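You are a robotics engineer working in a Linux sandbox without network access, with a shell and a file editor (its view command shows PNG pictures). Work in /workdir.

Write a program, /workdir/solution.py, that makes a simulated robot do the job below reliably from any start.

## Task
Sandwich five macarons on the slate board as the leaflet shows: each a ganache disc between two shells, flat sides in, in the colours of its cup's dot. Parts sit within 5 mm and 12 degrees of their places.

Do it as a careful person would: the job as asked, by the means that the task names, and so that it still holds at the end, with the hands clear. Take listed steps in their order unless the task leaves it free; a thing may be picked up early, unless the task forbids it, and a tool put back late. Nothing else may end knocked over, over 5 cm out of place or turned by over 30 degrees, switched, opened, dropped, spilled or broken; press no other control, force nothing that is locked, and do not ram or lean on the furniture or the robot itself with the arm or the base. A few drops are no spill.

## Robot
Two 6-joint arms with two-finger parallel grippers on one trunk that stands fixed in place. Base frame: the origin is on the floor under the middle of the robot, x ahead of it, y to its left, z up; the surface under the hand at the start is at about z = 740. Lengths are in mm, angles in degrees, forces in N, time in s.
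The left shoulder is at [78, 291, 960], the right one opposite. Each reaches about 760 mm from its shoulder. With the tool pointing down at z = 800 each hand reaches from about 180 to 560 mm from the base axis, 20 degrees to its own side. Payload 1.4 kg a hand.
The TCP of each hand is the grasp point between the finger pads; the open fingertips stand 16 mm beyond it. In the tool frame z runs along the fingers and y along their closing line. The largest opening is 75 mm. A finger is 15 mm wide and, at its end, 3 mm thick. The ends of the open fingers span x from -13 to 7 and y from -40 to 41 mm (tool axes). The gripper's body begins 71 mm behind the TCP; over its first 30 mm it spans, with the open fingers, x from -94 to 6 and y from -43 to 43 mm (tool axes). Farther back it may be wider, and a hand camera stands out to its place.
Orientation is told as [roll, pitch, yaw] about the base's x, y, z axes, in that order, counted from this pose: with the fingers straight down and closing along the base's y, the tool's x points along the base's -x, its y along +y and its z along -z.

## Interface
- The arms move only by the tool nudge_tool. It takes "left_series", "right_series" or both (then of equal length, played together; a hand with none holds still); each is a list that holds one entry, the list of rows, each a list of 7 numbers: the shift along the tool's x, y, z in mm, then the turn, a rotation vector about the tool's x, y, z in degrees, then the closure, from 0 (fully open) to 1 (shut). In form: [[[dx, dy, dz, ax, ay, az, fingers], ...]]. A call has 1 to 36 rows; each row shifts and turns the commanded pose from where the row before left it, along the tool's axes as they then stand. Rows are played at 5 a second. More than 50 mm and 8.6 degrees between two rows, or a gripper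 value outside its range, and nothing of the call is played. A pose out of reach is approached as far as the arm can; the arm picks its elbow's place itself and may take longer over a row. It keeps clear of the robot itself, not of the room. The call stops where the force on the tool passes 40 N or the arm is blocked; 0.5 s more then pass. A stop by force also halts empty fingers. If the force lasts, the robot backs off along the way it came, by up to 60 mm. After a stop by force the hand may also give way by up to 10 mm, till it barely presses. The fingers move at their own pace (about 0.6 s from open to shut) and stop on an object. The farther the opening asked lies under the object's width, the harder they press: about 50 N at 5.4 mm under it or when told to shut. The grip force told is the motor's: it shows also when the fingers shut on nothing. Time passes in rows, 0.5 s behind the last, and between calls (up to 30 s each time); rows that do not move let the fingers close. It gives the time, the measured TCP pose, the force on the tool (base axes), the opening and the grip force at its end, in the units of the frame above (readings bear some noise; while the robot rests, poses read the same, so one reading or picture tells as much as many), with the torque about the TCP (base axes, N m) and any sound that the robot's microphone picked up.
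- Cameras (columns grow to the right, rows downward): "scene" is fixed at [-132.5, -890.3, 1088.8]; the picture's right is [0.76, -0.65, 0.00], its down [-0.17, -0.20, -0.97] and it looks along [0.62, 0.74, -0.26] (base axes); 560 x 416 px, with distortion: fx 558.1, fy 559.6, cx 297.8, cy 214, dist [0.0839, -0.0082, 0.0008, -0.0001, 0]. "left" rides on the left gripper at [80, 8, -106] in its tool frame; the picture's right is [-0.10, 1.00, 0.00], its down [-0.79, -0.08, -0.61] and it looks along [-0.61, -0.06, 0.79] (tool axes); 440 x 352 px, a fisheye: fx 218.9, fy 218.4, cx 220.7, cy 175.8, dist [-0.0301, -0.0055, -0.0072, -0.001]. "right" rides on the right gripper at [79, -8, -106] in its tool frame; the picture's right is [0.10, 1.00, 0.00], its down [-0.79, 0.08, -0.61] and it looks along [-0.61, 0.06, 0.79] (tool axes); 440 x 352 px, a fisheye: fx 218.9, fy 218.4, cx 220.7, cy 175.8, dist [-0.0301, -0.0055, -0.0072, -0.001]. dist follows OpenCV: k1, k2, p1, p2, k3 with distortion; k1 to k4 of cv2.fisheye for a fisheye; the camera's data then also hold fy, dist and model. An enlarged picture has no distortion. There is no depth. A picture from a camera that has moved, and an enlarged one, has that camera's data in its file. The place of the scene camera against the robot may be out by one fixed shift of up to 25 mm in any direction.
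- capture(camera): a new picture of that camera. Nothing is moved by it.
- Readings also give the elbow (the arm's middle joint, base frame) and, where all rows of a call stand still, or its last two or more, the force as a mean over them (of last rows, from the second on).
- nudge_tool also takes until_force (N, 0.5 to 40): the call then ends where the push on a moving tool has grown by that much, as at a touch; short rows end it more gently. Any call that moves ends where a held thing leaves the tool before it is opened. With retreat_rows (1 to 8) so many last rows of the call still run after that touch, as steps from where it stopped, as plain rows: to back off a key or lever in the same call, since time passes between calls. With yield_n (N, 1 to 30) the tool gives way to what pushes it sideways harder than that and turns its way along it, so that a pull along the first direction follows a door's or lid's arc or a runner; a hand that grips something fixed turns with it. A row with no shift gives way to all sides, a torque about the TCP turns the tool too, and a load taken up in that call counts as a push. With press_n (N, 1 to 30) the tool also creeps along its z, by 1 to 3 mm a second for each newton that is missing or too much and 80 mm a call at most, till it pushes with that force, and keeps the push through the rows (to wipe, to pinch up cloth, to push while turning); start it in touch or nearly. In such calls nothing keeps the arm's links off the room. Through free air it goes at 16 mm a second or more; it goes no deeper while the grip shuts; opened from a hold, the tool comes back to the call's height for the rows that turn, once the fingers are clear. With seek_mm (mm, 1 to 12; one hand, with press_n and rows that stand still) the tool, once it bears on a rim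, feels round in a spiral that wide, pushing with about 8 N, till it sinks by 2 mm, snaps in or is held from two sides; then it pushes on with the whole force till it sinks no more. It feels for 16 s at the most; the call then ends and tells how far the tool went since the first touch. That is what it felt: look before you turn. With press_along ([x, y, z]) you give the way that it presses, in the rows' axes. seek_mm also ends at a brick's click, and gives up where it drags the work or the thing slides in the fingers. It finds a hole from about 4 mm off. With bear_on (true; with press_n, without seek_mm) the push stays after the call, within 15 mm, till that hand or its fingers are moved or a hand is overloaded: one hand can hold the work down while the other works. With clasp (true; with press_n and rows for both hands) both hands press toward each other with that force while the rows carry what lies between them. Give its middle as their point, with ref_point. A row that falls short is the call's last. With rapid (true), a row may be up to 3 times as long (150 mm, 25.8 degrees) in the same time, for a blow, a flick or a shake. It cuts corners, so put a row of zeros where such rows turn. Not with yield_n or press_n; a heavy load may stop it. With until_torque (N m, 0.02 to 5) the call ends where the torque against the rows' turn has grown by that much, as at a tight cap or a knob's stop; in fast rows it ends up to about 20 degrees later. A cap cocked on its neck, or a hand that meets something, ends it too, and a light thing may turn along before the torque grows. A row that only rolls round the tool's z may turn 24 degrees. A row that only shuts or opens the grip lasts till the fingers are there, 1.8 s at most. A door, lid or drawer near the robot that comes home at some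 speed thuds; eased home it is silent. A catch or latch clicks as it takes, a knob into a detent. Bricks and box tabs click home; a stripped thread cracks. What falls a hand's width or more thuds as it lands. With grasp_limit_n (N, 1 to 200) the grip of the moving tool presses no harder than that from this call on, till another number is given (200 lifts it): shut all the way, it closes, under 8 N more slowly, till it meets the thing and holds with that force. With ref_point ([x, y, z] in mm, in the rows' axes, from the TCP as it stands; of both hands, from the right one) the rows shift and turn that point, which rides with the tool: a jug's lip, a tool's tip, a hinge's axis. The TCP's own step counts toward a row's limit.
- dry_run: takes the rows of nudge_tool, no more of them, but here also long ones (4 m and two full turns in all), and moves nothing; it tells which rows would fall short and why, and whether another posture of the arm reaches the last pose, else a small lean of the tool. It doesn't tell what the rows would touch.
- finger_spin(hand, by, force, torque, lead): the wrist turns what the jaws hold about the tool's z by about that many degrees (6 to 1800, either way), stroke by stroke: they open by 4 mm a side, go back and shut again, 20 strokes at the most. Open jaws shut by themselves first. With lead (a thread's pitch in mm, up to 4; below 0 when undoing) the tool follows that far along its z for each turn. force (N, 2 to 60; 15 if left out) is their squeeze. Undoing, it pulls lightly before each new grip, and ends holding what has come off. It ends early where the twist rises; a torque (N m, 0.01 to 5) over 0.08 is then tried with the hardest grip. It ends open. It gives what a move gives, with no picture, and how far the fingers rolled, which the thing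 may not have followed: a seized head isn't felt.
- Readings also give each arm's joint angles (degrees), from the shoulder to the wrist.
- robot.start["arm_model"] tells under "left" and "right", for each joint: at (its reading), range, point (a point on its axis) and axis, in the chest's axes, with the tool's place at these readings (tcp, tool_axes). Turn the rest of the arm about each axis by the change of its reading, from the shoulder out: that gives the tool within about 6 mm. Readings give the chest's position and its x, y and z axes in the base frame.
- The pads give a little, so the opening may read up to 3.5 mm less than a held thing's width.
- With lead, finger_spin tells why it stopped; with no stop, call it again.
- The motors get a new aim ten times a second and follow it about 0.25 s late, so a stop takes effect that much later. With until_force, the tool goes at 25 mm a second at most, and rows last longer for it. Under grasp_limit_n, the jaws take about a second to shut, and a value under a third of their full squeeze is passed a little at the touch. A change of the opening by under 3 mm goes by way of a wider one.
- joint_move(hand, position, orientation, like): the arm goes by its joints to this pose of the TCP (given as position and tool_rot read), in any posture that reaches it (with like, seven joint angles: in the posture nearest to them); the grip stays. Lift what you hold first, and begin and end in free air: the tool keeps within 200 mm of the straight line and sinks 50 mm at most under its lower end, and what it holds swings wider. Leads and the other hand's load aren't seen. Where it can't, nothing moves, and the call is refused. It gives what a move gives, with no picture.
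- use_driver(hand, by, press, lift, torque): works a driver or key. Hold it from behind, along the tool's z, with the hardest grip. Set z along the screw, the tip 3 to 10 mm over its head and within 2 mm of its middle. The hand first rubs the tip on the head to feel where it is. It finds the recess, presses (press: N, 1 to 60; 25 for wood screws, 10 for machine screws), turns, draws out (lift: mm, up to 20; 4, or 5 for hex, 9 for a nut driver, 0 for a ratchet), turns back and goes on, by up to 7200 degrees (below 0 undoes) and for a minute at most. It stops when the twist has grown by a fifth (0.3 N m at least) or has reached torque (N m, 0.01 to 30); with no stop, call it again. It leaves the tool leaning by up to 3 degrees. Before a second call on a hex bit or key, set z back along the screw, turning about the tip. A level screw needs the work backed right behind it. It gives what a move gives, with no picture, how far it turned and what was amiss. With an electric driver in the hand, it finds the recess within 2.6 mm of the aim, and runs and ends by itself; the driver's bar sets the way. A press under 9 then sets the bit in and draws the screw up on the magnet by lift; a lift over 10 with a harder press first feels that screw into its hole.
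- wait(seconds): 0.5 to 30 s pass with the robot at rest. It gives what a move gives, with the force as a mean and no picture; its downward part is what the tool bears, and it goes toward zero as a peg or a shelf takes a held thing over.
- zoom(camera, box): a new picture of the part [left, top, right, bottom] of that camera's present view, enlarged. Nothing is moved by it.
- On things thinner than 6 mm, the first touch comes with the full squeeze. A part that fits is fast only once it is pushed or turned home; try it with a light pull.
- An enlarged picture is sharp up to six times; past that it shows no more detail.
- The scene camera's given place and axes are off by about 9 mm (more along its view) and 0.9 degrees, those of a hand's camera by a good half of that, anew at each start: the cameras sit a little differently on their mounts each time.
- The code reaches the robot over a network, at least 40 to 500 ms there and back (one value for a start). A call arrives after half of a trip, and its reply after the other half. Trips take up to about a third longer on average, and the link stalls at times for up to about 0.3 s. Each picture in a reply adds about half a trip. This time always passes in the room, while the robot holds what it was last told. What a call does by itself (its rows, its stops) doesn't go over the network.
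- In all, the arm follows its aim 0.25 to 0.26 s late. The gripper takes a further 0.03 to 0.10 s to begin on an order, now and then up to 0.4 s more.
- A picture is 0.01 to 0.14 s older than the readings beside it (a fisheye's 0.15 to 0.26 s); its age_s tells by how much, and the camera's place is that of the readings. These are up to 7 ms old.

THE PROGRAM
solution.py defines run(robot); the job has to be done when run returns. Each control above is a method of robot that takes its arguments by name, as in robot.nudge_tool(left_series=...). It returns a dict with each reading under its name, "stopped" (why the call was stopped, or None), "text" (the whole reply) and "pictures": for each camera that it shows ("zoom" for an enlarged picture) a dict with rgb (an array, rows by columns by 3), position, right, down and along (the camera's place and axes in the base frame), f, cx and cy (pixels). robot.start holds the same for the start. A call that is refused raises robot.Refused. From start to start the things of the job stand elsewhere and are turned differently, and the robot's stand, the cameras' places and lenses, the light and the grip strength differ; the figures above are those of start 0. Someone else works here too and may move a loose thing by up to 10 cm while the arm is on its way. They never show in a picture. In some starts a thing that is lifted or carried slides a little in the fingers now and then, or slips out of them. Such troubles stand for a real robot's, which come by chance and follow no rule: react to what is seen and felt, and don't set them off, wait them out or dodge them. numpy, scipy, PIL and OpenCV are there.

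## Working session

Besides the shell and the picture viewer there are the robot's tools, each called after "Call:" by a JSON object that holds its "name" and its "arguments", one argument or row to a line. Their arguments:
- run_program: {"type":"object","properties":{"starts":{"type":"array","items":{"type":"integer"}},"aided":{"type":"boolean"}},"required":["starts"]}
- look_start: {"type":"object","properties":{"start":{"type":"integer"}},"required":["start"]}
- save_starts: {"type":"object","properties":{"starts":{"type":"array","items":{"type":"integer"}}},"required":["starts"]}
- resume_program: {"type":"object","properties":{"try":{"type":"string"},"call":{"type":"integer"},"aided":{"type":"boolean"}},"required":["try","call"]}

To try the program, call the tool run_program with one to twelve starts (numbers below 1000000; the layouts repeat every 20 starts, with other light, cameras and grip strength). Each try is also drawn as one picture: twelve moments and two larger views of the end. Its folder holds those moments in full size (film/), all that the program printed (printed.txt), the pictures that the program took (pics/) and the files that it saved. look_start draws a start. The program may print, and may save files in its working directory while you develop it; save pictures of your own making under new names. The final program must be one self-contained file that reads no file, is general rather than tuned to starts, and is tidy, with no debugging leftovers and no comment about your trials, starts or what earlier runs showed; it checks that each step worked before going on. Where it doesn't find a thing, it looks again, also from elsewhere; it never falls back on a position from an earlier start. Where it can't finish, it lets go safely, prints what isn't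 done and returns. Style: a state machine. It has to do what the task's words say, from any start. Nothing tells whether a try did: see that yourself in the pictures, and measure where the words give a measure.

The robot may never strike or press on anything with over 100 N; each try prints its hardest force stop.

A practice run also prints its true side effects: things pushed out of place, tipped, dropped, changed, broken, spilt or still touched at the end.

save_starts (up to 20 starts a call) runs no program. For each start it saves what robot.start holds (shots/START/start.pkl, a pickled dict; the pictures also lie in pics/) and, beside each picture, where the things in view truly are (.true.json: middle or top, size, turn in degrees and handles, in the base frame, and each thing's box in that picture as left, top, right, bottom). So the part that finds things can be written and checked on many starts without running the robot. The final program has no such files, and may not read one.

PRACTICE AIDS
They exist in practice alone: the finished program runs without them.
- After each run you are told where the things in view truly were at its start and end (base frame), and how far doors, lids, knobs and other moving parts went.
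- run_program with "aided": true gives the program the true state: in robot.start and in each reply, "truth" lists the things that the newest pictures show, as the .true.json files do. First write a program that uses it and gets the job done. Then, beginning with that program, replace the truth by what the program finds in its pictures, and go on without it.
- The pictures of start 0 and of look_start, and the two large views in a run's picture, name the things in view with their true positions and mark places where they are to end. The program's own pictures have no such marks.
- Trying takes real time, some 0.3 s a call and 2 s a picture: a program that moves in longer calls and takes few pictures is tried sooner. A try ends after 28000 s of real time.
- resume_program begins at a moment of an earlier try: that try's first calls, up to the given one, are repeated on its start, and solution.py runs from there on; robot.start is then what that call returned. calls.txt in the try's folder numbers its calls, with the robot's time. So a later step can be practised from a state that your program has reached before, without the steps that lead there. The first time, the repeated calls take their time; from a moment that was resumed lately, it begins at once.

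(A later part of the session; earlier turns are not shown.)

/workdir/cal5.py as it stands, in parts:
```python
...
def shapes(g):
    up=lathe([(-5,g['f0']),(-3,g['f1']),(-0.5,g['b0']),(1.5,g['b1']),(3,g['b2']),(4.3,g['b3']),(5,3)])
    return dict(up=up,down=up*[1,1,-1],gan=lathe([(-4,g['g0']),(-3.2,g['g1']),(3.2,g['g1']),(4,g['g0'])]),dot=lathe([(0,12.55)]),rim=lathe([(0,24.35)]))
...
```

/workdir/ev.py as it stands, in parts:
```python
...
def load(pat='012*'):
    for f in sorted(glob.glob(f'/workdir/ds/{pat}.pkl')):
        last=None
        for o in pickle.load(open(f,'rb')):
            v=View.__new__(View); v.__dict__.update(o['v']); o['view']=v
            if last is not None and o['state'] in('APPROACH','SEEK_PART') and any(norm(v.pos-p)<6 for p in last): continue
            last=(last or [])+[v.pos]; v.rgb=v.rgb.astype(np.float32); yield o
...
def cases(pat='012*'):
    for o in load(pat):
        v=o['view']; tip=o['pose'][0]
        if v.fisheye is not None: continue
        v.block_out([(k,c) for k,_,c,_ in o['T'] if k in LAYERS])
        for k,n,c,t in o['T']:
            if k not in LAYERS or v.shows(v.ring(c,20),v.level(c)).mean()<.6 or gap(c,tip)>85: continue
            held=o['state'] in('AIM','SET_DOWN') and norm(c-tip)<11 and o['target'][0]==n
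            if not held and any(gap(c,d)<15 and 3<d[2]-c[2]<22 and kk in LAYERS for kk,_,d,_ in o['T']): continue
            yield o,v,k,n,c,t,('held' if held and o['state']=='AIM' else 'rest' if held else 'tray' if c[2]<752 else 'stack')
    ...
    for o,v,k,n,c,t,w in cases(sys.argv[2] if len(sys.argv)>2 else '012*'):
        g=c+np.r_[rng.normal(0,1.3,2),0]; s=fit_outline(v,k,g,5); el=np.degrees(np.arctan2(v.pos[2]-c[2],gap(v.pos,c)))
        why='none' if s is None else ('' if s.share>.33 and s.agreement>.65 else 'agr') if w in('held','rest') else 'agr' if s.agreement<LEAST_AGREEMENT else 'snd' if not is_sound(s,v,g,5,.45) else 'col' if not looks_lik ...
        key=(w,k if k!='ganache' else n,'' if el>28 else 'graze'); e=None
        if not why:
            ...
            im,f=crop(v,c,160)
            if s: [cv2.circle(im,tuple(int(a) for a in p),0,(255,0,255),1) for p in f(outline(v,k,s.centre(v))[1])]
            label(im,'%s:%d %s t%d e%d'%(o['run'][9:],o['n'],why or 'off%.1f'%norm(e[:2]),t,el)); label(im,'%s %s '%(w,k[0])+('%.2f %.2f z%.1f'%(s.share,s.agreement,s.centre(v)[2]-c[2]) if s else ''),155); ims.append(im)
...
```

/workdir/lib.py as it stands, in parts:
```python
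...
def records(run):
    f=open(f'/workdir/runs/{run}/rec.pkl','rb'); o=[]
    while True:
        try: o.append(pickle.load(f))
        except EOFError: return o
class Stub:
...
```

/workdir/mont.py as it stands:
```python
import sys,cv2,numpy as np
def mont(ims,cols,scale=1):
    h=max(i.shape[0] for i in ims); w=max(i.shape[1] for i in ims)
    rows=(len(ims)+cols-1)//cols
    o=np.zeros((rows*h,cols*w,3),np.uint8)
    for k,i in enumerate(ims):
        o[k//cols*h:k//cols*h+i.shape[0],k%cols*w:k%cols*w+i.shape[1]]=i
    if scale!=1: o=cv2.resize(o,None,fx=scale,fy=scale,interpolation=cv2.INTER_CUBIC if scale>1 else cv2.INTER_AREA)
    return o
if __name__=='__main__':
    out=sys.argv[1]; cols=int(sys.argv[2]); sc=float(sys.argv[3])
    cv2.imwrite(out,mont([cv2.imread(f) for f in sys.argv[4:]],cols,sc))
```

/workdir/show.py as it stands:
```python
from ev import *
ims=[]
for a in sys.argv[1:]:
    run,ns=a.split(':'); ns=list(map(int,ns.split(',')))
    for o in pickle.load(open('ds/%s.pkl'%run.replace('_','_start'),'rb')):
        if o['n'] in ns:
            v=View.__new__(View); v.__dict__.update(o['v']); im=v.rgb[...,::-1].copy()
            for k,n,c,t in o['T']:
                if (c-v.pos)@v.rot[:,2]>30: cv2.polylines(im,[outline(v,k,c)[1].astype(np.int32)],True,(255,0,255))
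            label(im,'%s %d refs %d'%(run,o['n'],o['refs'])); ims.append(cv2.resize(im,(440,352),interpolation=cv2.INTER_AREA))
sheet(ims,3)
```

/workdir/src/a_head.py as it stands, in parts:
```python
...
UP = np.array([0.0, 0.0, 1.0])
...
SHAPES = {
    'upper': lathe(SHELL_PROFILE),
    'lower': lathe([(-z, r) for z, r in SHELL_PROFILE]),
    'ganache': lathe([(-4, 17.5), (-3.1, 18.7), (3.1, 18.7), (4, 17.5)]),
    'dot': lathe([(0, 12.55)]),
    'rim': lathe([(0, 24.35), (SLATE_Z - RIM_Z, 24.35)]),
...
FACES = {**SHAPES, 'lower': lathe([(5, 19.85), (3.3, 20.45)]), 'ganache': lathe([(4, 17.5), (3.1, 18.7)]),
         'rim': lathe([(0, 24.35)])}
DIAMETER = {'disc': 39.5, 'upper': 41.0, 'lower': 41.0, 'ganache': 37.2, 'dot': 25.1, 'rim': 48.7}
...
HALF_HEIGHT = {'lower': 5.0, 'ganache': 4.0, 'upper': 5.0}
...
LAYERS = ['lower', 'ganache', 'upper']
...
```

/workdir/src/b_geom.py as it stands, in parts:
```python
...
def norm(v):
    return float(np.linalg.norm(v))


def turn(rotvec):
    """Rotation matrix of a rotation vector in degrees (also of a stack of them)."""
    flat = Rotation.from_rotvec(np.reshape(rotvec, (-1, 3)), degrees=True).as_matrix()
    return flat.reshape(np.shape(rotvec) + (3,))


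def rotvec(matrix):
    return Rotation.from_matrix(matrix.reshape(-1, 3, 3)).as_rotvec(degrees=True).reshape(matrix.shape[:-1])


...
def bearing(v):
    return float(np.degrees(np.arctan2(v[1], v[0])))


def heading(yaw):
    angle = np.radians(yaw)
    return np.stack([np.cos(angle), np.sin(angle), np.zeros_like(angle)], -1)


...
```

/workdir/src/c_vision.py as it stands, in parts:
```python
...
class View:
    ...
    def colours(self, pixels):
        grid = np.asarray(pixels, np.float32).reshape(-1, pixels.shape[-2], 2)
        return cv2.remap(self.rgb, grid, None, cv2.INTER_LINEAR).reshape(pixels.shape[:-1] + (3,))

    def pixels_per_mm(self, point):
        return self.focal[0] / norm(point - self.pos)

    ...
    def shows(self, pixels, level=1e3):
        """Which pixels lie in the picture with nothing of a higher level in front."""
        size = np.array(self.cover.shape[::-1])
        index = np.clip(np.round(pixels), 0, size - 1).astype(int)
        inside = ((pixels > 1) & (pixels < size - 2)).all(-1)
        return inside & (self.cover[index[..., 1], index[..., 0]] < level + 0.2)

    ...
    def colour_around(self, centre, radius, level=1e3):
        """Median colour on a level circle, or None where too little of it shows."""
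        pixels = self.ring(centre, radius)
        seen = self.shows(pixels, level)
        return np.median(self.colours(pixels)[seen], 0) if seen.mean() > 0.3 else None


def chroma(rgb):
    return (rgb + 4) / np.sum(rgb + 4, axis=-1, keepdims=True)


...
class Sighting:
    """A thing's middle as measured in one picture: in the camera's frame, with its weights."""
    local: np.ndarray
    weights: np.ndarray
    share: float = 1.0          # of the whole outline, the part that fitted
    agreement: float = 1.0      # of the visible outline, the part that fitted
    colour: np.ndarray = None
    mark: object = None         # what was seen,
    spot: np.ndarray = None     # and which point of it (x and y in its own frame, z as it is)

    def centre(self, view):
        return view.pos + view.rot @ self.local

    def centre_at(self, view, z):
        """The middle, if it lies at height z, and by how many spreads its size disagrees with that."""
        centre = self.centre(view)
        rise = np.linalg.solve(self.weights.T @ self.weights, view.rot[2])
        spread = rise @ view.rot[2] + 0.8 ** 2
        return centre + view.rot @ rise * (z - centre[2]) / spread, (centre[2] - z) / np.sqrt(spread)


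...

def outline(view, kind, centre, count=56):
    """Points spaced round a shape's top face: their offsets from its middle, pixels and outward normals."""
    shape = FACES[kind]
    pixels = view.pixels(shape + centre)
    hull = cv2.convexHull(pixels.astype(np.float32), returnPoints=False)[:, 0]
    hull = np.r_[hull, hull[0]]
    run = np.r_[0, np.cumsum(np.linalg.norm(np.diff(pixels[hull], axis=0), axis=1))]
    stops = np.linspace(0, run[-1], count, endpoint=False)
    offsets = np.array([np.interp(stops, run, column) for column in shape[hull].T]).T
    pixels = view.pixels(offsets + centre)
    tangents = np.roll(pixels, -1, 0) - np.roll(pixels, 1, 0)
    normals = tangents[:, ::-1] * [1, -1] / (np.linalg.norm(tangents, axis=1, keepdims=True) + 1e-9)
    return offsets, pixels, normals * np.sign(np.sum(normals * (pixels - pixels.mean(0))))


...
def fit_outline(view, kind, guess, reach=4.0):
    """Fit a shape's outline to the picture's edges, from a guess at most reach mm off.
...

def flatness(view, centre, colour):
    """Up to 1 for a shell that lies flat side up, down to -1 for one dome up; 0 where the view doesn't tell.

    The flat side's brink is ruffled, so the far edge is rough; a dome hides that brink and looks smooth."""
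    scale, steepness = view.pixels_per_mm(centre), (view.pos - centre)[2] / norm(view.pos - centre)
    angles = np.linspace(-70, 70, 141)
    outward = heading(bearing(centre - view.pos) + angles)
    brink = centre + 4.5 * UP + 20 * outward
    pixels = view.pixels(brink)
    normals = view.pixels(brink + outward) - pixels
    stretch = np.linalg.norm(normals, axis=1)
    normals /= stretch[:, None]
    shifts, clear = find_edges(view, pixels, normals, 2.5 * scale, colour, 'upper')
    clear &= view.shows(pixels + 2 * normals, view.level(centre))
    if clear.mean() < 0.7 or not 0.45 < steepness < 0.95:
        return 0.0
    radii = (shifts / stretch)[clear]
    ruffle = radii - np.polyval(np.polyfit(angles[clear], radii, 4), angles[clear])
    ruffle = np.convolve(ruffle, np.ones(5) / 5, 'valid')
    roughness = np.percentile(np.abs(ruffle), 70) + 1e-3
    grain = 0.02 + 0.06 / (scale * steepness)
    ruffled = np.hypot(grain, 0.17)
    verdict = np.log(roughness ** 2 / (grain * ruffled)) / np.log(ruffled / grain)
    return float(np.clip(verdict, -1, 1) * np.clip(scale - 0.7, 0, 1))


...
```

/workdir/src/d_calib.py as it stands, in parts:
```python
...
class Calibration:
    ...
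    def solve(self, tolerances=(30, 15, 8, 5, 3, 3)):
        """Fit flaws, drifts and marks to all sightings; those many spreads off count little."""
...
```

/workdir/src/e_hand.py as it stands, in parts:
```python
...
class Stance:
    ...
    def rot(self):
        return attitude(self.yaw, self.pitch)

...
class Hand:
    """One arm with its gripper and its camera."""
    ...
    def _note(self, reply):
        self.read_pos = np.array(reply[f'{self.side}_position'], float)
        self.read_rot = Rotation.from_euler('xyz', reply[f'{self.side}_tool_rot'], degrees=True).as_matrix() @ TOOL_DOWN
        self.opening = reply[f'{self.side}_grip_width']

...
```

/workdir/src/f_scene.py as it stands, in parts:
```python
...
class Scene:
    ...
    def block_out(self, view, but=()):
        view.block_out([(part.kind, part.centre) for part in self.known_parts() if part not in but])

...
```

```bash
cd /workdir && cat > t36.py <<'E'
from ev import *
S={}
for o in load():
    v=o['view']
    if v.fisheye is not None or o['run'].endswith('15'): continue
    v.block_out([(k,c) for k,_,c,_ in o['T'] if k in LAYERS]); res=[]
    for k,n,c,t in o['T']:
        if v.pixels_per_mm(c)<1.6 or t>2: continue
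        s=fit_outline(v,k,c,4)
        if s and s.share>.6 and s.agreement>.8:
            held=o['state'] in('AIM','SET_DOWN') and norm(c-o['pose'][0])<11
            m=s.centre(v); d=norm(c-v.pos); f=heading(bearing(c-v.pos)); e=s.centre_at(v,c[2])[0]-c
            res.append(((k,'held' if held else 'tray' if c[2]<752 else 'board'),(m[2]-c[2])/(v.pos[2]-c[2])*DIAMETER[k]/2,m[2]-c[2],e@f,n))
    ref=[r[2] for r in res if r[0][0]=='rim']
    for r in res: S.setdefault(r[0],[]).append((r[1],r[2],r[3],r[2]-np.mean(ref) if ref else np.nan))
    for r in res:
        if r[0][1]=='tray': S.setdefault(r[0]+(r[4],),[]).append((r[1],r[2],r[3],np.nan))
import warnings; warnings.simplefilter('ignore')
print('radius excess, z err, fwd err, z err rel rim')
for k in sorted(S): print(k,len(S[k]),np.nanmedian(S[k],0),np.nanstd(S[k],0))
E
python3 t36.py; python3 ev.py
```

```text
radius excess, z err, fwd err, z err rel rim
('dot', 'board') 515 [ 0.01  0.08  0.1  -0.11] [0.11 1.08 0.39 0.55]
('ganache', 'board') 53 [ 0.02  0.15  0.21 -0.41] [0.22 1.46 0.82 1.42]
('ganache', 'held') 43 [-0.14 -0.74  0.32 -1.64] [0.29 1.44 0.98 1.61]
('ganache', 'tray') 72 [-0.08 -0.42  0.     nan] [0.26 1.73 0.57  nan]
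('ganache', 'tray', 'caramel') 13 [-0.08 -0.46  0.     nan] [0.22 1.31 0.76  nan]
('ganache', 'tray', 'chocolate') 10 [-0.12 -0.63  0.02   nan] [0.25 1.72 0.33  nan]
('ganache', 'tray', 'mango') 11 [-0.08 -0.5   0.04   nan] [0.17 1.07 0.5   nan]
('ganache', 'tray', 'raspberry') 23 [-0.17 -1.31  0.24   nan] [0.18 1.27 0.4   nan]
('ganache', 'tray', 'vanilla') 15 [ 0.27  2.09 -0.65   nan] [0.28 1.69 0.39  nan]
('lower', 'board') 39 [-0.02 -0.13  1.09 -0.44] [0.2  1.18 0.8  1.11]
('lower', 'held') 88 [-0.18 -0.9   0.39 -0.92] [0.26 1.13 0.98 1.11]
('lower', 'tray') 77 [-0.04 -0.28  0.07   nan] [0.14 0.77 0.43  nan]
('lower', 'tray', 'blue') 13 [-0.03 -0.14  0.21   nan] [0.11 0.7  0.48  nan]
('lower', 'tray', 'brown') 14 [-0.08 -0.47  0.     nan] [0.21 1.   0.45  nan]
('lower', 'tray', 'green') 18 [-0.08 -0.42  0.39   nan] [0.12 0.72 0.33  nan]
('lower', 'tray', 'purple') 18 [-0.07 -0.53 -0.16   nan] [0.1  0.62 0.26  nan]
('lower', 'tray', 'yellow') 14 [-0.01 -0.05  0.07   nan] [0.12 0.77 0.39  nan]
('rim', 'board') 228 [ 0.07  0.39 -0.11  0.  ] [0.16 0.77 0.36 0.16]
('rim', 'held') 4 [-0.05 -0.16  0.04  0.  ] [0.2  0.85 0.31 0.  ]
('upper', 'board') 41 [0.09 0.6  0.3  0.02] [0.2  1.12 0.59 1.14]
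('upper', 'held') 64 [-0.21 -0.98  0.   -1.03] [0.2  0.9  1.   0.89]
('upper', 'tray') 138 [ 0.14  0.81 -0.16   nan] [0.21 1.32 0.45  nan]
('upper', 'tray', 'blue') 33 [0.19 1.27 0.    nan] [0.27 1.69 0.49  nan]
('upper', 'tray', 'brown') 19 [-0.15 -0.67 -0.32   nan] [0.2  0.95 0.48  nan]
('upper', 'tray', 'green') 28 [ 0.14  0.81 -0.39   nan] [0.09 0.71 0.35  nan]
('upper', 'tray', 'purple') 30 [ 0.12  0.78 -0.03   nan] [0.13 0.93 0.3   nan]
('upper', 'tray', 'yellow') 28 [ 0.27  1.49 -0.27   nan] [0.18 1.11 0.5   nan]
held caramel           8 {'agr': 5} [ 0.9 -0.3 -1.2] [0.2 0.5 0.4]
held chocolate         10 {} [ 0.3  0.1 -1.4] [0.7 0.5 0.7]
held lower             70 {'agr': 2} [-0.1 -0.1 -0.8] [1.2 0.7 1.5]
held lower graze       2 {} [0.  1.3 0.4] [0.1 0.2 0.5]
held mango             6 {'agr': 1} [ 0.3 -0.2 -1. ] [0.9 0.4 0.5]
held raspberry         10 {} [ 0.9  0.  -1.5] [0.9 0.6 0.8]
held upper             52 {} [-0.1 -0.2 -1.2] [1.2 0.7 1. ]
held vanilla           12 {'agr': 3} [-0.2  0.2  1. ] [1.2 0.4 1.4]
rest caramel           4 {'agr': 4}
rest chocolate         5 {} [ 0.4 -0.  -1.1] [0.8 0.3 0.9]
rest lower             53 {'agr': 3} [ 0.1 -0.  -1.4] [1.2 0.9 1.5]
rest lower graze       2 {} [-0.3  2.4  0.4] [0.5 0.2 1.1]
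rest mango             3 {} [-0.4 -0.1  0.2] [0.6 0.2 1.2]
rest raspberry         5 {} [ 1.1  0.3 -1.9] [0.6 0.7 0.8]
rest upper             33 {'agr': 3} [ 0.3 -0.2 -1. ] [0.8 0.6 1. ]
rest vanilla           8 {'agr': 2} [-1.3 -0.3  1.9] [1.5 0.4 1.8]
stack caramel          44 {'agr': 41, 'snd': 1} [-1.6 -0.4  3.3] [0.6 0.4 2.9]
stack chocolate        26 {'agr': 1} [ 0.1 -0.5 -0.7] [1.  0.6 0.9]
stack lower            290 {'agr': 116} [ 0.8  0.1 -1.1] [1.1 0.8 2.2]
stack lower graze      14 {'agr': 6, 'snd': 3} [ 1.4  0.  -0.1] [4.5 1.9 0.1]
stack mango            17 {'agr': 5, 'none': 1} [ 0.1 -0.5  1.1] [0.6 0.6 1.4]
stack raspberry        12 {} [ 0.7  0.1 -0. ] [1.  0.9 0.8]
stack upper            77 {'agr': 11} [ 0.1 -0.3  0.4] [0.7 0.6 1.1]
stack vanilla          28 {'agr': 1} [-0.  -0.2  0.2] [0.5 0.7 2.6]
tray caramel           11 {} [ 0.1 -0.2 -0.6] [0.5 0.3 1.4]
tray chocolate         13 {} [ 0.1  0.  -1.3] [0.3 0.3 1.6]
tray lower             106 {'none': 2, 'agr': 2} [ 0.1  0.1 -0.2] [0.5 0.3 1. ]
tray lower graze       3 {'none': 1} [ 1.2 -0.1  0.8] [1.4 0.3 0.3]
tray mango             14 {'col': 1} [-0.1  0.1 -0.5] [0.5 0.2 1.1]
tray raspberry         25 {} [ 0.2  0.  -1.4] [0.4 0.3 1.3]
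tray upper             165 {'none': 2, 'agr': 1} [-0.2  0.   0.8] [0.5 0.4 1.4]
tray upper graze       1 {} [0.2 0.3 0.9] [0. 0. 0.]
tray vanilla           22 {'none': 2} [-0.5 -0.1  1.1] [0.4 0.4 1.8]
```

```bash
cd /workdir && python3 ev.py "caramel,mango,vanilla,upper" | tail -1
```

```text
90
```

View /workdir/v/a.png

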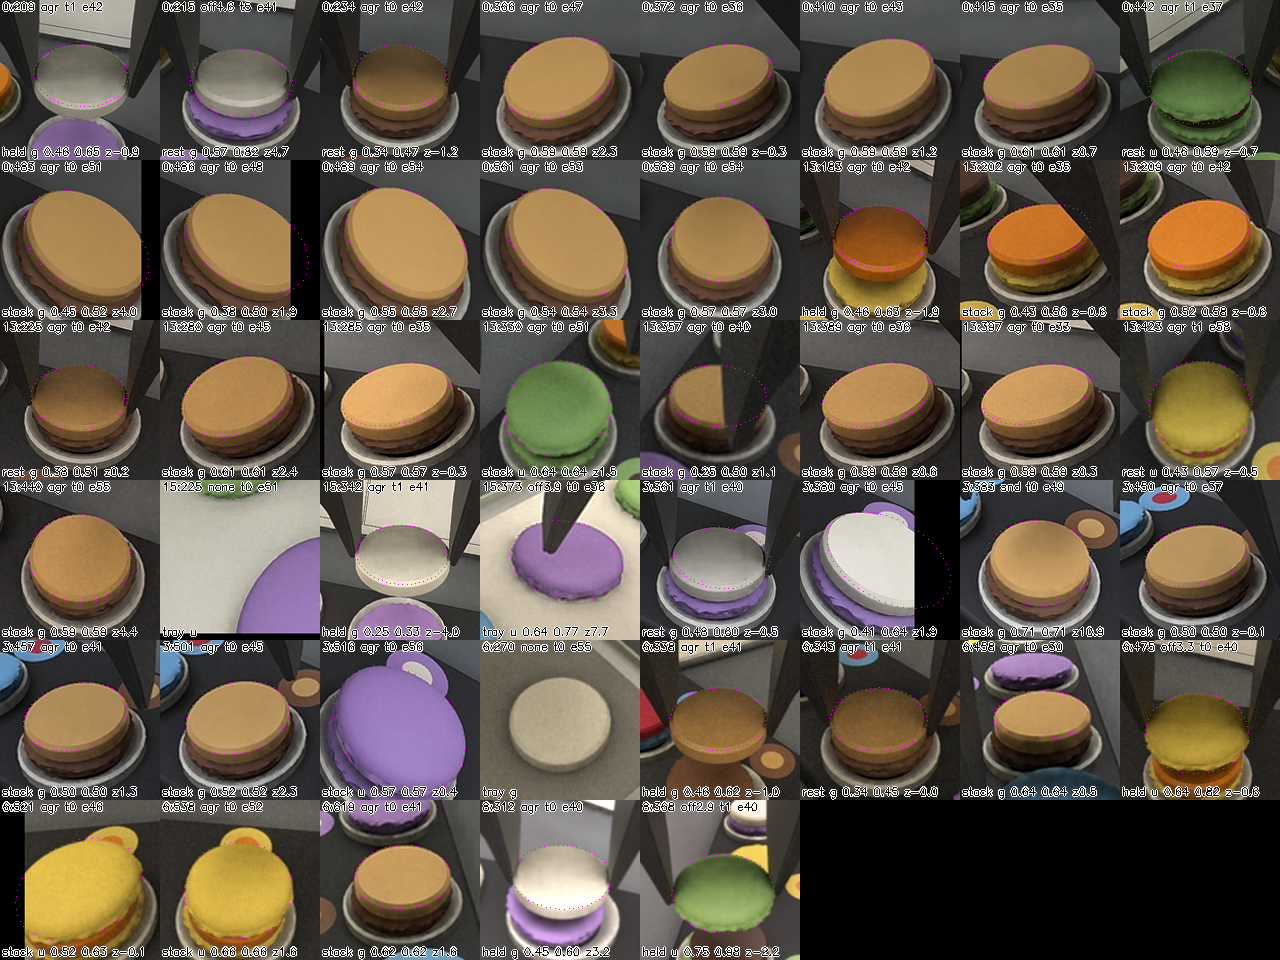

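```bash
cd /workdir && python3 - <<'E'
import re
p='src/c_vision.py'; s=open(p).read()
a=s.index('def outline(view'); b=s.index('def flatness(')
new='''def outline(view, shape, centre, count=56):
    """Points spaced round a shape as it is seen: their offsets from its middle, pixels and outward normals."""
    pixels = view.pixels(shape + centre)
    hull = cv2.convexHull(pixels.astype(np.float32), returnPoints=False)[:, 0]
    hull = np.r_[hull, hull[0]]
    run = np.r_[0, np.cumsum(np.linalg.norm(np.diff(pixels[hull], axis=0), axis=1))]
    stops = np.linspace(0, run[-1], count, endpoint=False)
    offsets = np.array([np.interp(stops, run, column) for column in shape[hull].T]).T
    pixels = view.pixels(offsets + centre)
    tangents = np.roll(pixels, -1, 0) - np.roll(pixels, 1, 0)
    normals = tangents[:, ::-1] * [1, -1] / (np.linalg.norm(tangents, axis=1, keepdims=True) + 1e-9)
    return offsets, pixels, normals * np.sign(np.sum(normals * (pixels - pixels.mean(0))))


def find_edges(view, pixels, normals, reach, colour, kind):
    """Where along each normal the thing ends (in pixels), whether that is clear, and whether its hue runs on.

    A coloured part ends where its hue ends, so that shade and shadow don't count.  Without a colour,
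    or where the hue runs on into the part below, the steepest fall into the dark is taken."""
    steps = np.arange(-reach - 2, reach + 2.01, 0.5)
    strip = view.colours(pixels[:, None] + normals[:, None] * steps[:, None])
    change = np.pad(strip[:, 2:] - strip[:, :-2], ((0, 0), (1, 1), (0, 0)))
    index, rows = np.arange(len(steps)), np.arange(len(pixels))
    strength, runs_on = -change.sum(2) / np.sqrt(3), np.zeros(len(pixels), bool)
    end = np.argmax(strength / (strip.sum(2) + 10) ** 2, 1) - 1.5
    if colour is not None:
        hue_end = np.argmin(np.cumsum(_foreignness(strip, colour, kind) - 0.5, 1), 1) + 0.5
        runs_on = hue_end > len(steps) - 2
        end = np.where(runs_on, end, hue_end)
        strength = np.where(runs_on[:, None], strength, np.linalg.norm(change, axis=2))
    peak = np.argmax(strength * (np.abs(index - end[:, None]) <= 3), 1)
    top = strength[rows, peak]
    weights = np.maximum(strength - 0.5 * top[:, None], 0) * (np.abs(index - peak[:, None]) <= 3)
    clear = (top > np.where(runs_on, 8, 4)) & (peak > 2) & (peak < len(steps) - 3)
    return (weights * steps).sum(1) / np.maximum(weights.sum(1), 1e-6), clear, runs_on


def _foreignness(strip, colour, kind):
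    """0 where a colour may be the part's own, lit or shaded; 1 where it is not.  Strips run outward."""
    own, tints = chroma(colour) - 0.333, chroma(strip) - 0.333
    light = strip.sum(2)
    ratio = light / np.clip(light[:, :4].mean(1, keepdims=True), 0.75 * colour.sum(), 1.6 * colour.sum())
    if kind == 'ganache' and norm(own) < 0.09 and colour.min() > 0.6 * colour.max():
        darkest = 0.8 if colour.min() < 245 else 0.95
        return np.clip(np.maximum(np.linalg.norm(tints - own, axis=2) / 0.07, 0.5 + (darkest - ratio) / 0.3), 0, 1)
    darkest = 0.68 if kind == 'lower' else 0.0
    along = tints @ own / norm(own)
    across = np.linalg.norm(tints - along[..., None] * own / norm(own), axis=2)
    paler = (1 - along / norm(own)) / 0.75
    other_hue = across / (0.035 + 0.45 * np.maximum(along, 0))
    return np.clip(np.max([paler, other_hue, (ratio - 1.15) / 0.5, 0.5 + (darkest - ratio) / 0.4], 0), 0, 1)


def fit_outline(view, kind, guess, reach=4.0, slant=0.01):
    """Fit a shape's outline to the picture's edges, from a guess at most reach mm off; it may tilt by about slant.

    On the near side an edge may be the top's brink or the bottom of the flank, whichever it is closer to."""
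    centre, tilt, level = np.array(guess, float), np.zeros(3), view.level(guess)
    scale = view.pixels_per_mm(centre)
    if (centre - view.pos) @ view.rot[:, 2] < 40 or scale * DIAMETER[kind] < 11:
        return None
    colour = None
    if kind in LAYERS:
        colour = view.colour_around(centre + UP * HALF_HEIGHT[kind] * 0.8, 11, level)
        if colour is None:
            return None
    tolerance = 0.35 + (0.3 if kind in LAYERS else 0.1) * scale
    for span, leeway in ((reach, 0.1), (reach / 2, 0.5), (1.2, 8)):
        face, whole = (shapes[kind] @ turn(tilt).T for shapes in (FACES, SHAPES))
        offsets, pixels, normals = outline(view, face, centre)
        flank = np.subtract(*[(view.pixels(shape + centre) @ normals.T).max(0) for shape in (whole, face)])
        shifts, clear, runs_on = find_edges(view, pixels + normals * flank[:, None] / 2, normals,
                                            max(2.5, span * scale) + flank.max() / 2, colour, kind)
        shifts += flank / 2
        seen = np.all([view.shows(pixels + normals * step[:, None], level)
                       for step in (0 * flank - 2, flank / 2, flank + 2)], 0)
        use = seen & clear & ~(runs_on & (span == reach))
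        if use.sum() < 12:
            return None
        nudged = [offsets + axis for axis in np.eye(3)] + [offsets @ turn(axis).T for axis in np.eye(3)[:2]]
        jac = ((view.pixels(np.array(nudged) + centre) - pixels) * normals).sum(2).T
        step = np.zeros(5)
        for width in tolerance * np.array([8, 4, 3, 2, 1.5, 1, 1, 1]):
            edges = shifts - flank * (shifts - jac @ step > flank / 2)
            weights = use / (1 + ((edges - jac @ step) / width) ** 2) ** 2
            weights /= 1 + (flank / width / 2) ** 2 * (width > tolerance)
            normal = jac.T @ (jac * weights[:, None])
            prior = np.diag(width / np.array([8, 8, leeway, slant, slant])) ** 2
            step = np.linalg.solve(normal + prior, jac.T @ (weights * edges))
        centre, tilt = centre + step[:3], tilt + [*step[3:], 0]
    fitted = use & (np.abs(edges - jac @ step) < 2 * tolerance)
    distance = norm(centre - view.pos)
    sight = (centre - view.pos) / distance
    size_error = (0.12 + 0.25 / scale) / (DIAMETER[kind] / 2)
    spread = (np.linalg.inv((normal + prior * [0, 0, 0, 1, 1]) / (1.5 * tolerance) ** 2 + np.eye(5) / 50 ** 2)[:3, :3]
              + np.eye(3) * (0.1 + 0.2 / scale) ** 2 + np.outer(sight, sight) * (size_error * distance) ** 2)
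    weights = np.linalg.cholesky(np.linalg.inv(spread)).T @ view.rot
    agreement = fitted.sum() / max(np.sum(fitted | seen & ~runs_on), 1)
    return Sighting((centre - view.pos) @ view.rot, weights, fitted.mean(), agreement, colour, norm(tilt))


'''
s=s[:a]+new+s[b:]
s=s.replace("""    shifts, clear = find_edges(view, pixels, normals, 2.5 * scale, colour, 'upper')
    clear &= view.shows(""","""    shifts, clear, runs_on = find_edges(view, pixels, normals, 2.5 * scale, colour, 'upper')
    clear &= ~runs_on & view.shows(""")
s=s.replace("""    colour: np.ndarray = None
    mark: object = None ""","""    colour: np.ndarray = None
    tilt: float = 0.0
    mark: object = None """)
open(p,'w').write(s)
for f in('ev.py','show.py'):
    t=open(f).read(); t=t.replace('outline(v,k,s.centre(v))','outline(v,FACES[k],s.centre(v))').replace('outline(v,k,c)[1]','outline(v,FACES[k],c)[1]'); open(f,'w').write(t)
t=open('ev.py').read()
t=t.replace("s=fit_outline(v,k,g,5); el","s=fit_outline(v,k,g,5); s=s if k!='lower' or w!='stack' or s and s.agreement>.85 else fit_outline(v,k,g,5,6); el")
t=t.replace("if v.fisheye is not None: continue","if v.fisheye is not None or o['refs']<2 and o['run'].endswith('15'): continue")
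t=t.replace("'' if el>28 else 'graze')","'' if el>28 else 'graze','tilted' if t>3 else '')")
open('ev.py','w').write(t)
E
python3 ev.py "a,e,o"
```

```text
held caramel           8 {} [ 0.5  0.1 -1.2] [0.9 0.5 0.4]
held chocolate         10 {'agr': 1} [-0.3  0.  -0.7] [0.8 0.4 1.3]
held lower             64 {} [-0.1 -0.1 -0.8] [1.3 0.6 1.1]
held lower  tilted     6 {'agr': 2} [ 0.2 -0.2  0.3] [0.7 1.  4.2]
held lower graze       2 {} [0.1 1.5 0.3] [0.1 0.4 0.7]
held mango             6 {} [ 0.3 -0.2 -1. ] [0.9 0.4 0.4]
held raspberry         10 {} [ 0.9  0.  -1.5] [1.  0.6 0.8]
held upper             52 {} [-0.1 -0.2 -1.2] [1.2 0.7 1. ]
held vanilla           12 {} [-0.  -0.   0.8] [1.2 0.5 1.7]
rest caramel           4 {} [ 0.4  0.3 -1.2] [0.8 0.2 0.3]
rest chocolate         5 {'agr': 1} [-0.  -0.3 -0.6] [0.8 0.4 1.2]
rest lower             46 {'agr': 1} [ 0.1 -0.2 -1.5] [1.2 0.7 1.2]
rest lower  tilted     7 {'agr': 3} [ 0.7  1.3 -2.1] [0.5 0.6 3.5]
rest lower graze       2 {} [ 0.6  1.8 -1. ] [1.7 0.9 0.3]
rest mango             3 {} [-0.4 -0.1  0.2] [0.6 0.2 1.2]
rest raspberry         5 {} [ 1.1  0.3 -1.9] [0.6 0.7 0.8]
rest upper             33 {} [ 0.3 -0.2 -1. ] [0.8 0.6 1. ]
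rest vanilla           7 {} [-0.9  0.1  1.5] [0.6 0.6 1.1]
rest vanilla  tilted   1 {} [-4.5 -0.5  4.7] [0. 0. 0.]
stack caramel          44 {'snd': 1} [ 0.4 -0.2  0.5] [0.8 0.5 1.4]
stack chocolate        26 {} [ 0.1 -0.4 -0.7] [1.  0.5 1.1]
stack lower            87 {} [ 0.8  0.2 -0.1] [0.9 0.6 1.5]
stack lower  tilted    203 {} [0.3 0.  1.1] [0.9 0.8 1.8]
stack lower graze      2 {'snd': 1} [-5.4 -0.3 -1.7] [0. 0. 0.]
stack lower graze tilted 12 {'snd': 2} [ 0.3 -0.1 -0.1] [2.7 1.4 1.1]
stack mango            17 {'none': 1} [-0.1 -0.6  1.7] [0.6 0.5 1.4]
stack raspberry        12 {} [ 0.7  0.1 -0.1] [1.  0.9 0.7]
stack upper            77 {} [ 0.  -0.3  0.4] [0.7 0.7 0.9]
stack vanilla          17 {'agr': 1} [-0.2  0.   2.1] [0.5 0.6 1. ]
stack vanilla  tilted  11 {} [ 0.3 -0.5 -2.6] [0.4 0.7 1.7]
tray caramel           11 {} [ 0.1 -0.2 -0.7] [0.5 0.3 1.4]
tray chocolate         13 {} [ 0.   0.  -1.2] [0.4 0.3 1.7]
tray lower             103 {'none': 1} [ 0.1  0.1 -0.2] [0.5 0.3 1. ]
tray lower graze       3 {'none': 1} [ 1.4 -0.1  0.7] [1.3 0.3 0.3]
tray mango             14 {'col': 1} [-0.1  0.1 -0.5] [0.5 0.2 1.1]
tray raspberry         25 {} [ 0.2  0.1 -1.5] [0.4 0.3 1.4]
tray upper             160 {} [-0.2  0.1  0.8] [0.4 0.4 1.3]
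tray upper graze       1 {} [0.2 0.3 0.9] [0. 0. 0.]
tray vanilla           22 {} [-0.6 -0.2  1.2] [0.5 0.4 1.7]
42
```

View /workdir/v/a.png

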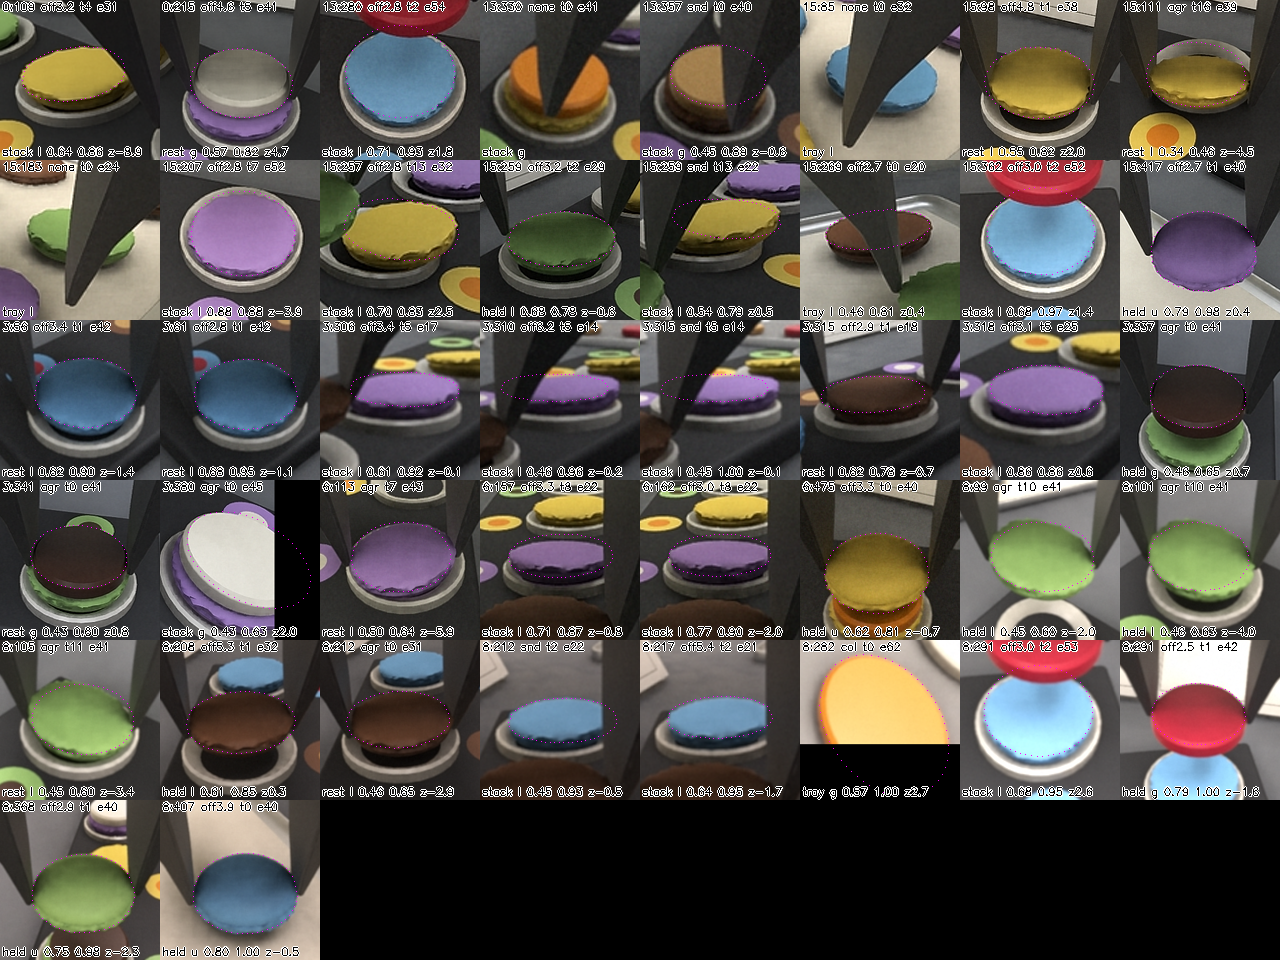

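```bash
cd /workdir && python3 - <<'E'
p='src/c_vision.py'; s=open(p).read()
s=s.replace("if kind == 'ganache' and norm(own) < 0.09 and colour.min() > 0.6 * colour.max():","if kind == 'ganache' and colour.min() > (0.72 if colour.mean() > 90 else 0.8) * colour.max():")
open(p,'w').write(s)
E
python3 ev.py | grep -E "choc|van|car|man"
cat > t37.py <<'E'
from lib import *
np.set_printoptions(precision=1)
R=records(sys.argv[1]); side=sys.argv[2]; h=Hand(Stub(R[0][2]),side); p,r=h.read_pos.copy(),h.read_rot.copy(); k=0
for i,(n,kw,rep) in enumerate(R[1:],1):
    if n=='nudge_tool' and side+'_series' in kw:
        for row in kw[side+'_series'][0]:
            p=p+r@row[:3]; r=r@turn(row[3:6])
        h._note(rep); k+=1
        if k<int(sys.argv[3]) or k%15==0 or rep['stopped']: print(i,len(kw[side+'_series'][0]),'U' if 'until_force' in kw else ' ',h.read_pos-p,rotvec(h.read_rot@r.T),rep[side+'_wrist_force'],rep['stopped'] or '')
E
python3 t37.py 012_start8 right 45
```

```text
held caramel           8 {} [ 0.5  0.1 -1.2] [0.9 0.5 0.4]
held chocolate         10 {} [ 0.3  0.1 -1.4] [0.7 0.5 0.7]
held mango             6 {} [ 0.3 -0.2 -1. ] [0.9 0.4 0.4]
held vanilla           12 {} [-0.  -0.   0.8] [1.2 0.5 1.7]
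rest caramel           4 {} [ 0.4  0.3 -1.2] [0.8 0.2 0.3]
rest chocolate         5 {} [ 0.4 -0.  -1. ] [0.8 0.3 0.8]
rest mango             3 {} [-0.4 -0.1  0.2] [0.6 0.2 1.2]
rest vanilla           7 {} [-0.9  0.1  1.5] [0.6 0.6 1.1]
rest vanilla  tilted   1 {} [-4.5 -0.5  4.7] [0. 0. 0.]
stack caramel          44 {'snd': 1} [ 0.4 -0.2  0.5] [0.8 0.5 1.4]
stack chocolate        26 {} [ 0.1 -0.4 -0.8] [1.  0.5 1. ]
stack mango            17 {'none': 1} [-0.1 -0.6  1.7] [0.6 0.5 1.4]
stack vanilla          17 {'agr': 1} [-0.2  0.   2.1] [0.5 0.6 1. ]
stack vanilla  tilted  11 {} [ 0.3 -0.5 -2.6] [0.4 0.7 1.7]
tray caramel           11 {} [ 0.1 -0.2 -0.7] [0.5 0.3 1.4]
tray chocolate         13 {} [ 0.1  0.  -1.3] [0.3 0.3 1.6]
tray mango             14 {'col': 1} [-0.1  0.1 -0.5] [0.5 0.2 1.1]
tray vanilla           22 {} [-0.6 -0.2  1.2] [0.5 0.4 1.7]
2 13   [-2.3  0.4 -2.5] [-0.2  0.7 -0. ] [0.5, -1.0, 0.8] 
5 10   [-0.1 -0.4  0.6] [ 0.1 -0.2  0.6] [-1.2, -0.6, -1.1] 
7 9   [-1.2 -2.  -1.5] [-0.3  0.5 -0.5] [1.4, -0.1, -0.5] 
10 8   [ 0.2 -1.   0.6] [-0.1 -0.8  0.5] [-1.5, -1.1, -0.1] 
12 11   [-0.8 -3.  -0.3] [-0.6  0.3 -0.6] [-0.1, -2.4, 0.5] 
15 13   [ 0.9 -0.6  1.4] [ 0.2 -0.2  0.7] [-0.8, 0.3, -0.4] 
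17 8   [-3.8 -0.7 -1.2] [-0.5  0.4 -0.6] [0.9, 0.5, -0.1] 
19 11   [ 1.3 -1.6  1.6] [ 0.  -0.5  0.3] [-1.6, 1.9, -0.1] 
21 6   [-2.9 -2.4  0.1] [-0.3  0.8  0.4] [0.6, -1.4, 0.0] 
24 13   [0.  0.9 1.8] [-0.1 -0.6  0.7] [-0.2, 1.1, 0.4] 
89 17   [-4.6  0.9  3.5] [ 0.   0.3 -0.4] [-0.8, -2.3, 0.7] 
91 4   [-1.5  0.   2.9] [-0.2 -0.2 -0.4] [0.6, 0.4, 1.0] 
93 3 U [-2.4 -0.3  3.2] [0.1 0.  0.8] [0.7, 1.0, 0.9] 
94 2 U [-1.9 -3.4  3.1] [-1.  -0.3  0.8] [-1.3, -3.1, 4.2] 
95 2 U [-1.6 -3.8  4.8] [-1.3 -0.4  0.9] [0.8, -0.5, 10.4] 
96 2   [ 0.5 -1.4  3.5] [-0.5 -0.8  0.3] [-0.6, -2.1, 4.2] 
97 5   [ 0.5 -0.3 -1.4] [-0.2 -0.7 -0. ] [-0.4, -0.3, -2.4] 
98 2   [-0.4  1.9  0.6] [ 0.3 -0.8 -0.1] [0.3, 1.5, -0.2] 
100 5   [-4.2  0.3  1.2] [-0.1 -0.1  0.3] [-0.5, 0.9, 0.4] 
102 2 U [-3.6 -0.2  1. ] [ 0.  -0.  -0.1] [-0.1, 0.6, 1.2] 
103 2 U [-6.7 -0.2  2.3] [0.  0.7 0.5] [-3.5, -2.5, 6.3] 
104 2 U [-6.  -0.4  5.3] [-0.2  1.   0.3] [-3.0, -2.1, 13.3] 
106 2   [-6.8  0.8  6.7] [0.  1.1 0.5] [0.4, 0.3, -0.2] 
107 4   [-1.   1.1  0.2] [ 0.5 -0.   0.3] [-0.5, 0.2, -0.8] 
109 7   [-2.  -1.2  2.9] [ 0.6 -1.  -0.3] [-1.2, -3.9, -0.1] 
111 5   [-2.3 -1.8  5.1] [-0.6 -0.4  0. ] [-1.3, -2.4, 0.5] 
113 2 U [-4.8 -0.6  3.1] [-0.4 -0.   0. ] [0.4, 2.2, 0.7] 
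114 3 U [-3.8  0.2  5.3] [-0.1 -0.5  0.1] [-0.3, 0.2, 0.8] 
115 2   [-3.4  0.6  4.2] [-0.  -0.3  0. ] [1.4, 1.9, 3.4] 
116 6   [-4.7  3.  -2.7] [0.2 0.2 0.2] [0.1, 0.3, -1.5] 
117 9   [-3.2 -1.7  0.1] [-0.7  0.  -0.2] [0.8, 2.0, -0.9] 
119 5   [-2.  -0.7  2.9] [-0.2 -0.3 -0.1] [0.0, -0.1, 0.4] 
121 3 U [-1.8 -0.4  4.8] [-0.3 -0.1  0.2] [0.2, -0.5, 8.8] 
122 2 U [-1.6 -1.7  9.4] [-0.8 -0.   0.8] [-0.5, -2.0, 7.7] stopped in row 2 (right hand): the force on the tool changed by as much as was asked; the commanded pose now lies on the row's line, as far along as the tool got
124 2   [-3.1 -0.4  7. ] [-0.3  0.1  1.1] [0.5, 0.6, -1.2] 
125 2 U [-4.  -2.2  7.6] [-0.9  0.4  1. ] [-0.1, 0.2, 0.2] 
126 3 U [-2.2 -1.6 11.4] [-0.8 -0.   1. ] [-1.8, -2.2, 8.5] 
127 2 U [-2.1 -1.6 13.1] [-1.  -0.1  0.8] [0.3, -0.8, 15.7] 
129 2   [-2.  -2.1  7.9] [-0.9 -0.4  0.7] [-0.4, 0.8, -0.7] 
130 2 U [-3.3 -2.8  9.5] [-1.3  0.2  0.3] [-0.2, 1.2, -0.4] 
131 3 U [-3.4 -1.5 11.9] [-0.6  0.4  0.3] [-0.8, -0.4, 10.4] 
132 2 U [-4.2 -1.6 12.9] [-0.8  0.5  0.4] [-2.1, -2.1, 12.8] 
134 2   [-4.1 -1.2 13.7] [-0.8  0.4  0.4] [-0.1, -0.4, -0.1] 
135 4   [-3.6  0.3  6.6] [-0.4  0.1  0.6] [0.2, -0.2, -1.4] 
137 3   [-1.5  1.4  8.5] [-0.1 -0.6  0.7] [-2.7, -1.8, -1.0] 
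167 3   [0.2 1.  8. ] [-0.5 -0.8  0.4] [-0.9, -0.4, -0.7] 
191 3 U [-2.7 -1.7 15.5] [-1.2  0.6  1.2] [-1.5, -2.0, 14.7] 
245 3   [-3.9  0.3 12.1] [-0.7  0.3  1.3] [0.9, 0.2, 0.0] 
270 19   [-2.7 -0.3  9.2] [-0.5 -0.6  0.1] [-0.4, -2.1, -0.3] 
292 4   [ 0.6  0.8 14.5] [-0.5  0.3  1.4] [-0.4, 0.1, 0.1] 
314 2 U [-3.8 -0.5 12.2] [-0.8  0.5  1.4] [-0.3, 0.1, 5.7] 
315 2 U [-2.7 -2.6 13.6] [-1.7 -0.1  1.1] [-0.9, -0.4, 5.8] stopped in row 2 (right hand): the force on the tool changed by as much as was asked; the commanded pose now lies on the row's line, as far along as the tool got
335 2 U [-1.8 -3.2 16.2] [-1.9  0.   1.5] [-1.1, -0.8, 10.2] 
420 2 U [-9.4 -4.8  5. ] [-2.  -0.1  1.2] [-2.2, -2.5, 1.0] 
440 10   [-3.5 -1.5  9.8] [-1.2 -0.4  0.4] [-1.5, -1.0, 0.0] 
```

```bash
cd /workdir && cat > t38.py <<'E'
from lib import *
import re
def nums(s): return np.array([float(x) for x in re.findall(r'-?\d+\.?\d*',s)])
S={}
for run in sys.argv[1:]:
    st=None; prev=None
    for l in open(f'runs/{run}/log.txt'):
        if l.startswith('=='): prev=st; st=l.split(); k=0
        elif l.startswith(' move'): F=nums(l.split('F')[1])[2]
        elif l.startswith('   to') and st[1] in('APPROACH','GRASP','AIM','SET_DOWN','CARRY') and not(st[1]=='SET_DOWN' and prev[1]!='AIM'):
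            n=nums(l); S.setdefault((st[1],k,F>3.5),[]).append(n[5:8]@turn(n[3]*UP)); k+=1
for k in sorted(S): print(k,len(S[k]),np.mean(S[k],0),np.std(S[k],0),np.abs(S[k]).max(0))
E
python3 t38.py runs_dummy 2>/dev/null; python3 t38.py 012_start{0,6,8,13,3}
```

```text
('AIM', 0, np.False_) 75 [-0.24 -0.04 -0.  ] [1.19 0.87 1.16] [4.26 1.79 3.1 ]
('APPROACH', 0, np.False_) 170 [-0.16 -0.02  0.19] [1.75 1.44 1.59] [9.54 6.34 7.  ]
('APPROACH', 1, np.False_) 91 [-0.04  0.05 -0.18] [1.45 1.17 1.53] [5.73 3.88 5.1 ]
('CARRY', 0, np.False_) 78 [-1.26  0.09 -1.19] [1.51 1.1  4.72] [ 5.01  4.23 39.8 ]
('CARRY', 1, np.False_) 75 [-0.35 -0.16  0.94] [1.66 1.56 1.91] [4.84 6.88 8.4 ]
('GRASP', 0, np.False_) 79 [-0.28 -0.09 -0.42] [1.04 0.7  1.58] [3.4  1.56 6.7 ]
('GRASP', 0, np.True_) 1 [-2.    0.07 -0.5 ] [0. 0. 0.] [2.   0.07 0.5 ]
('GRASP', 1, np.False_) 70 [ 0.14 -0.02 -0.09] [1.06 0.6  1.08] [4.32 1.96 4.6 ]
('GRASP', 1, np.True_) 7 [-1.65 -0.11 -0.4 ] [0.59 0.43 1.2 ] [2.6  0.69 2.  ]
('GRASP', 2, np.False_) 31 [ 0.3   0.09 -0.  ] [0.91 0.47 0.81] [1.99 1.06 2.3 ]
('GRASP', 2, np.True_) 8 [-0.09  0.    0.93] [1.26 0.46 0.84] [2.39 0.77 2.4 ]
('SET_DOWN', 0, np.False_) 66 [-0.38  0.02 -0.19] [0.86 0.66 0.94] [3.07 2.48 4.4 ]
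('SET_DOWN', 0, np.True_) 8 [-1.23 -0.06  0.31] [1.22 0.46 0.71] [2.92 0.78 1.5 ]
('SET_DOWN', 1, np.False_) 37 [-0.25  0.02  0.06] [0.87 0.51 0.87] [2.07 1.28 2.4 ]
('SET_DOWN', 1, np.True_) 37 [-0.57 -0.03  1.19] [0.91 0.53 1.3 ] [3.01 1.07 4.6 ]
('SET_DOWN', 2, np.False_) 14 [0.65 0.3  0.45] [1.   0.44 0.67] [2.28 1.45 1.9 ]
('SET_DOWN', 2, np.True_) 40 [-0.17 -0.03  1.46] [1.09 0.52 1.04] [3.02 1.36 3.8 ]
('SET_DOWN', 3, np.False_) 13 [-0.57  0.02 -2.39] [1.31 0.73 1.42] [3.34 1.51 4.7 ]
```

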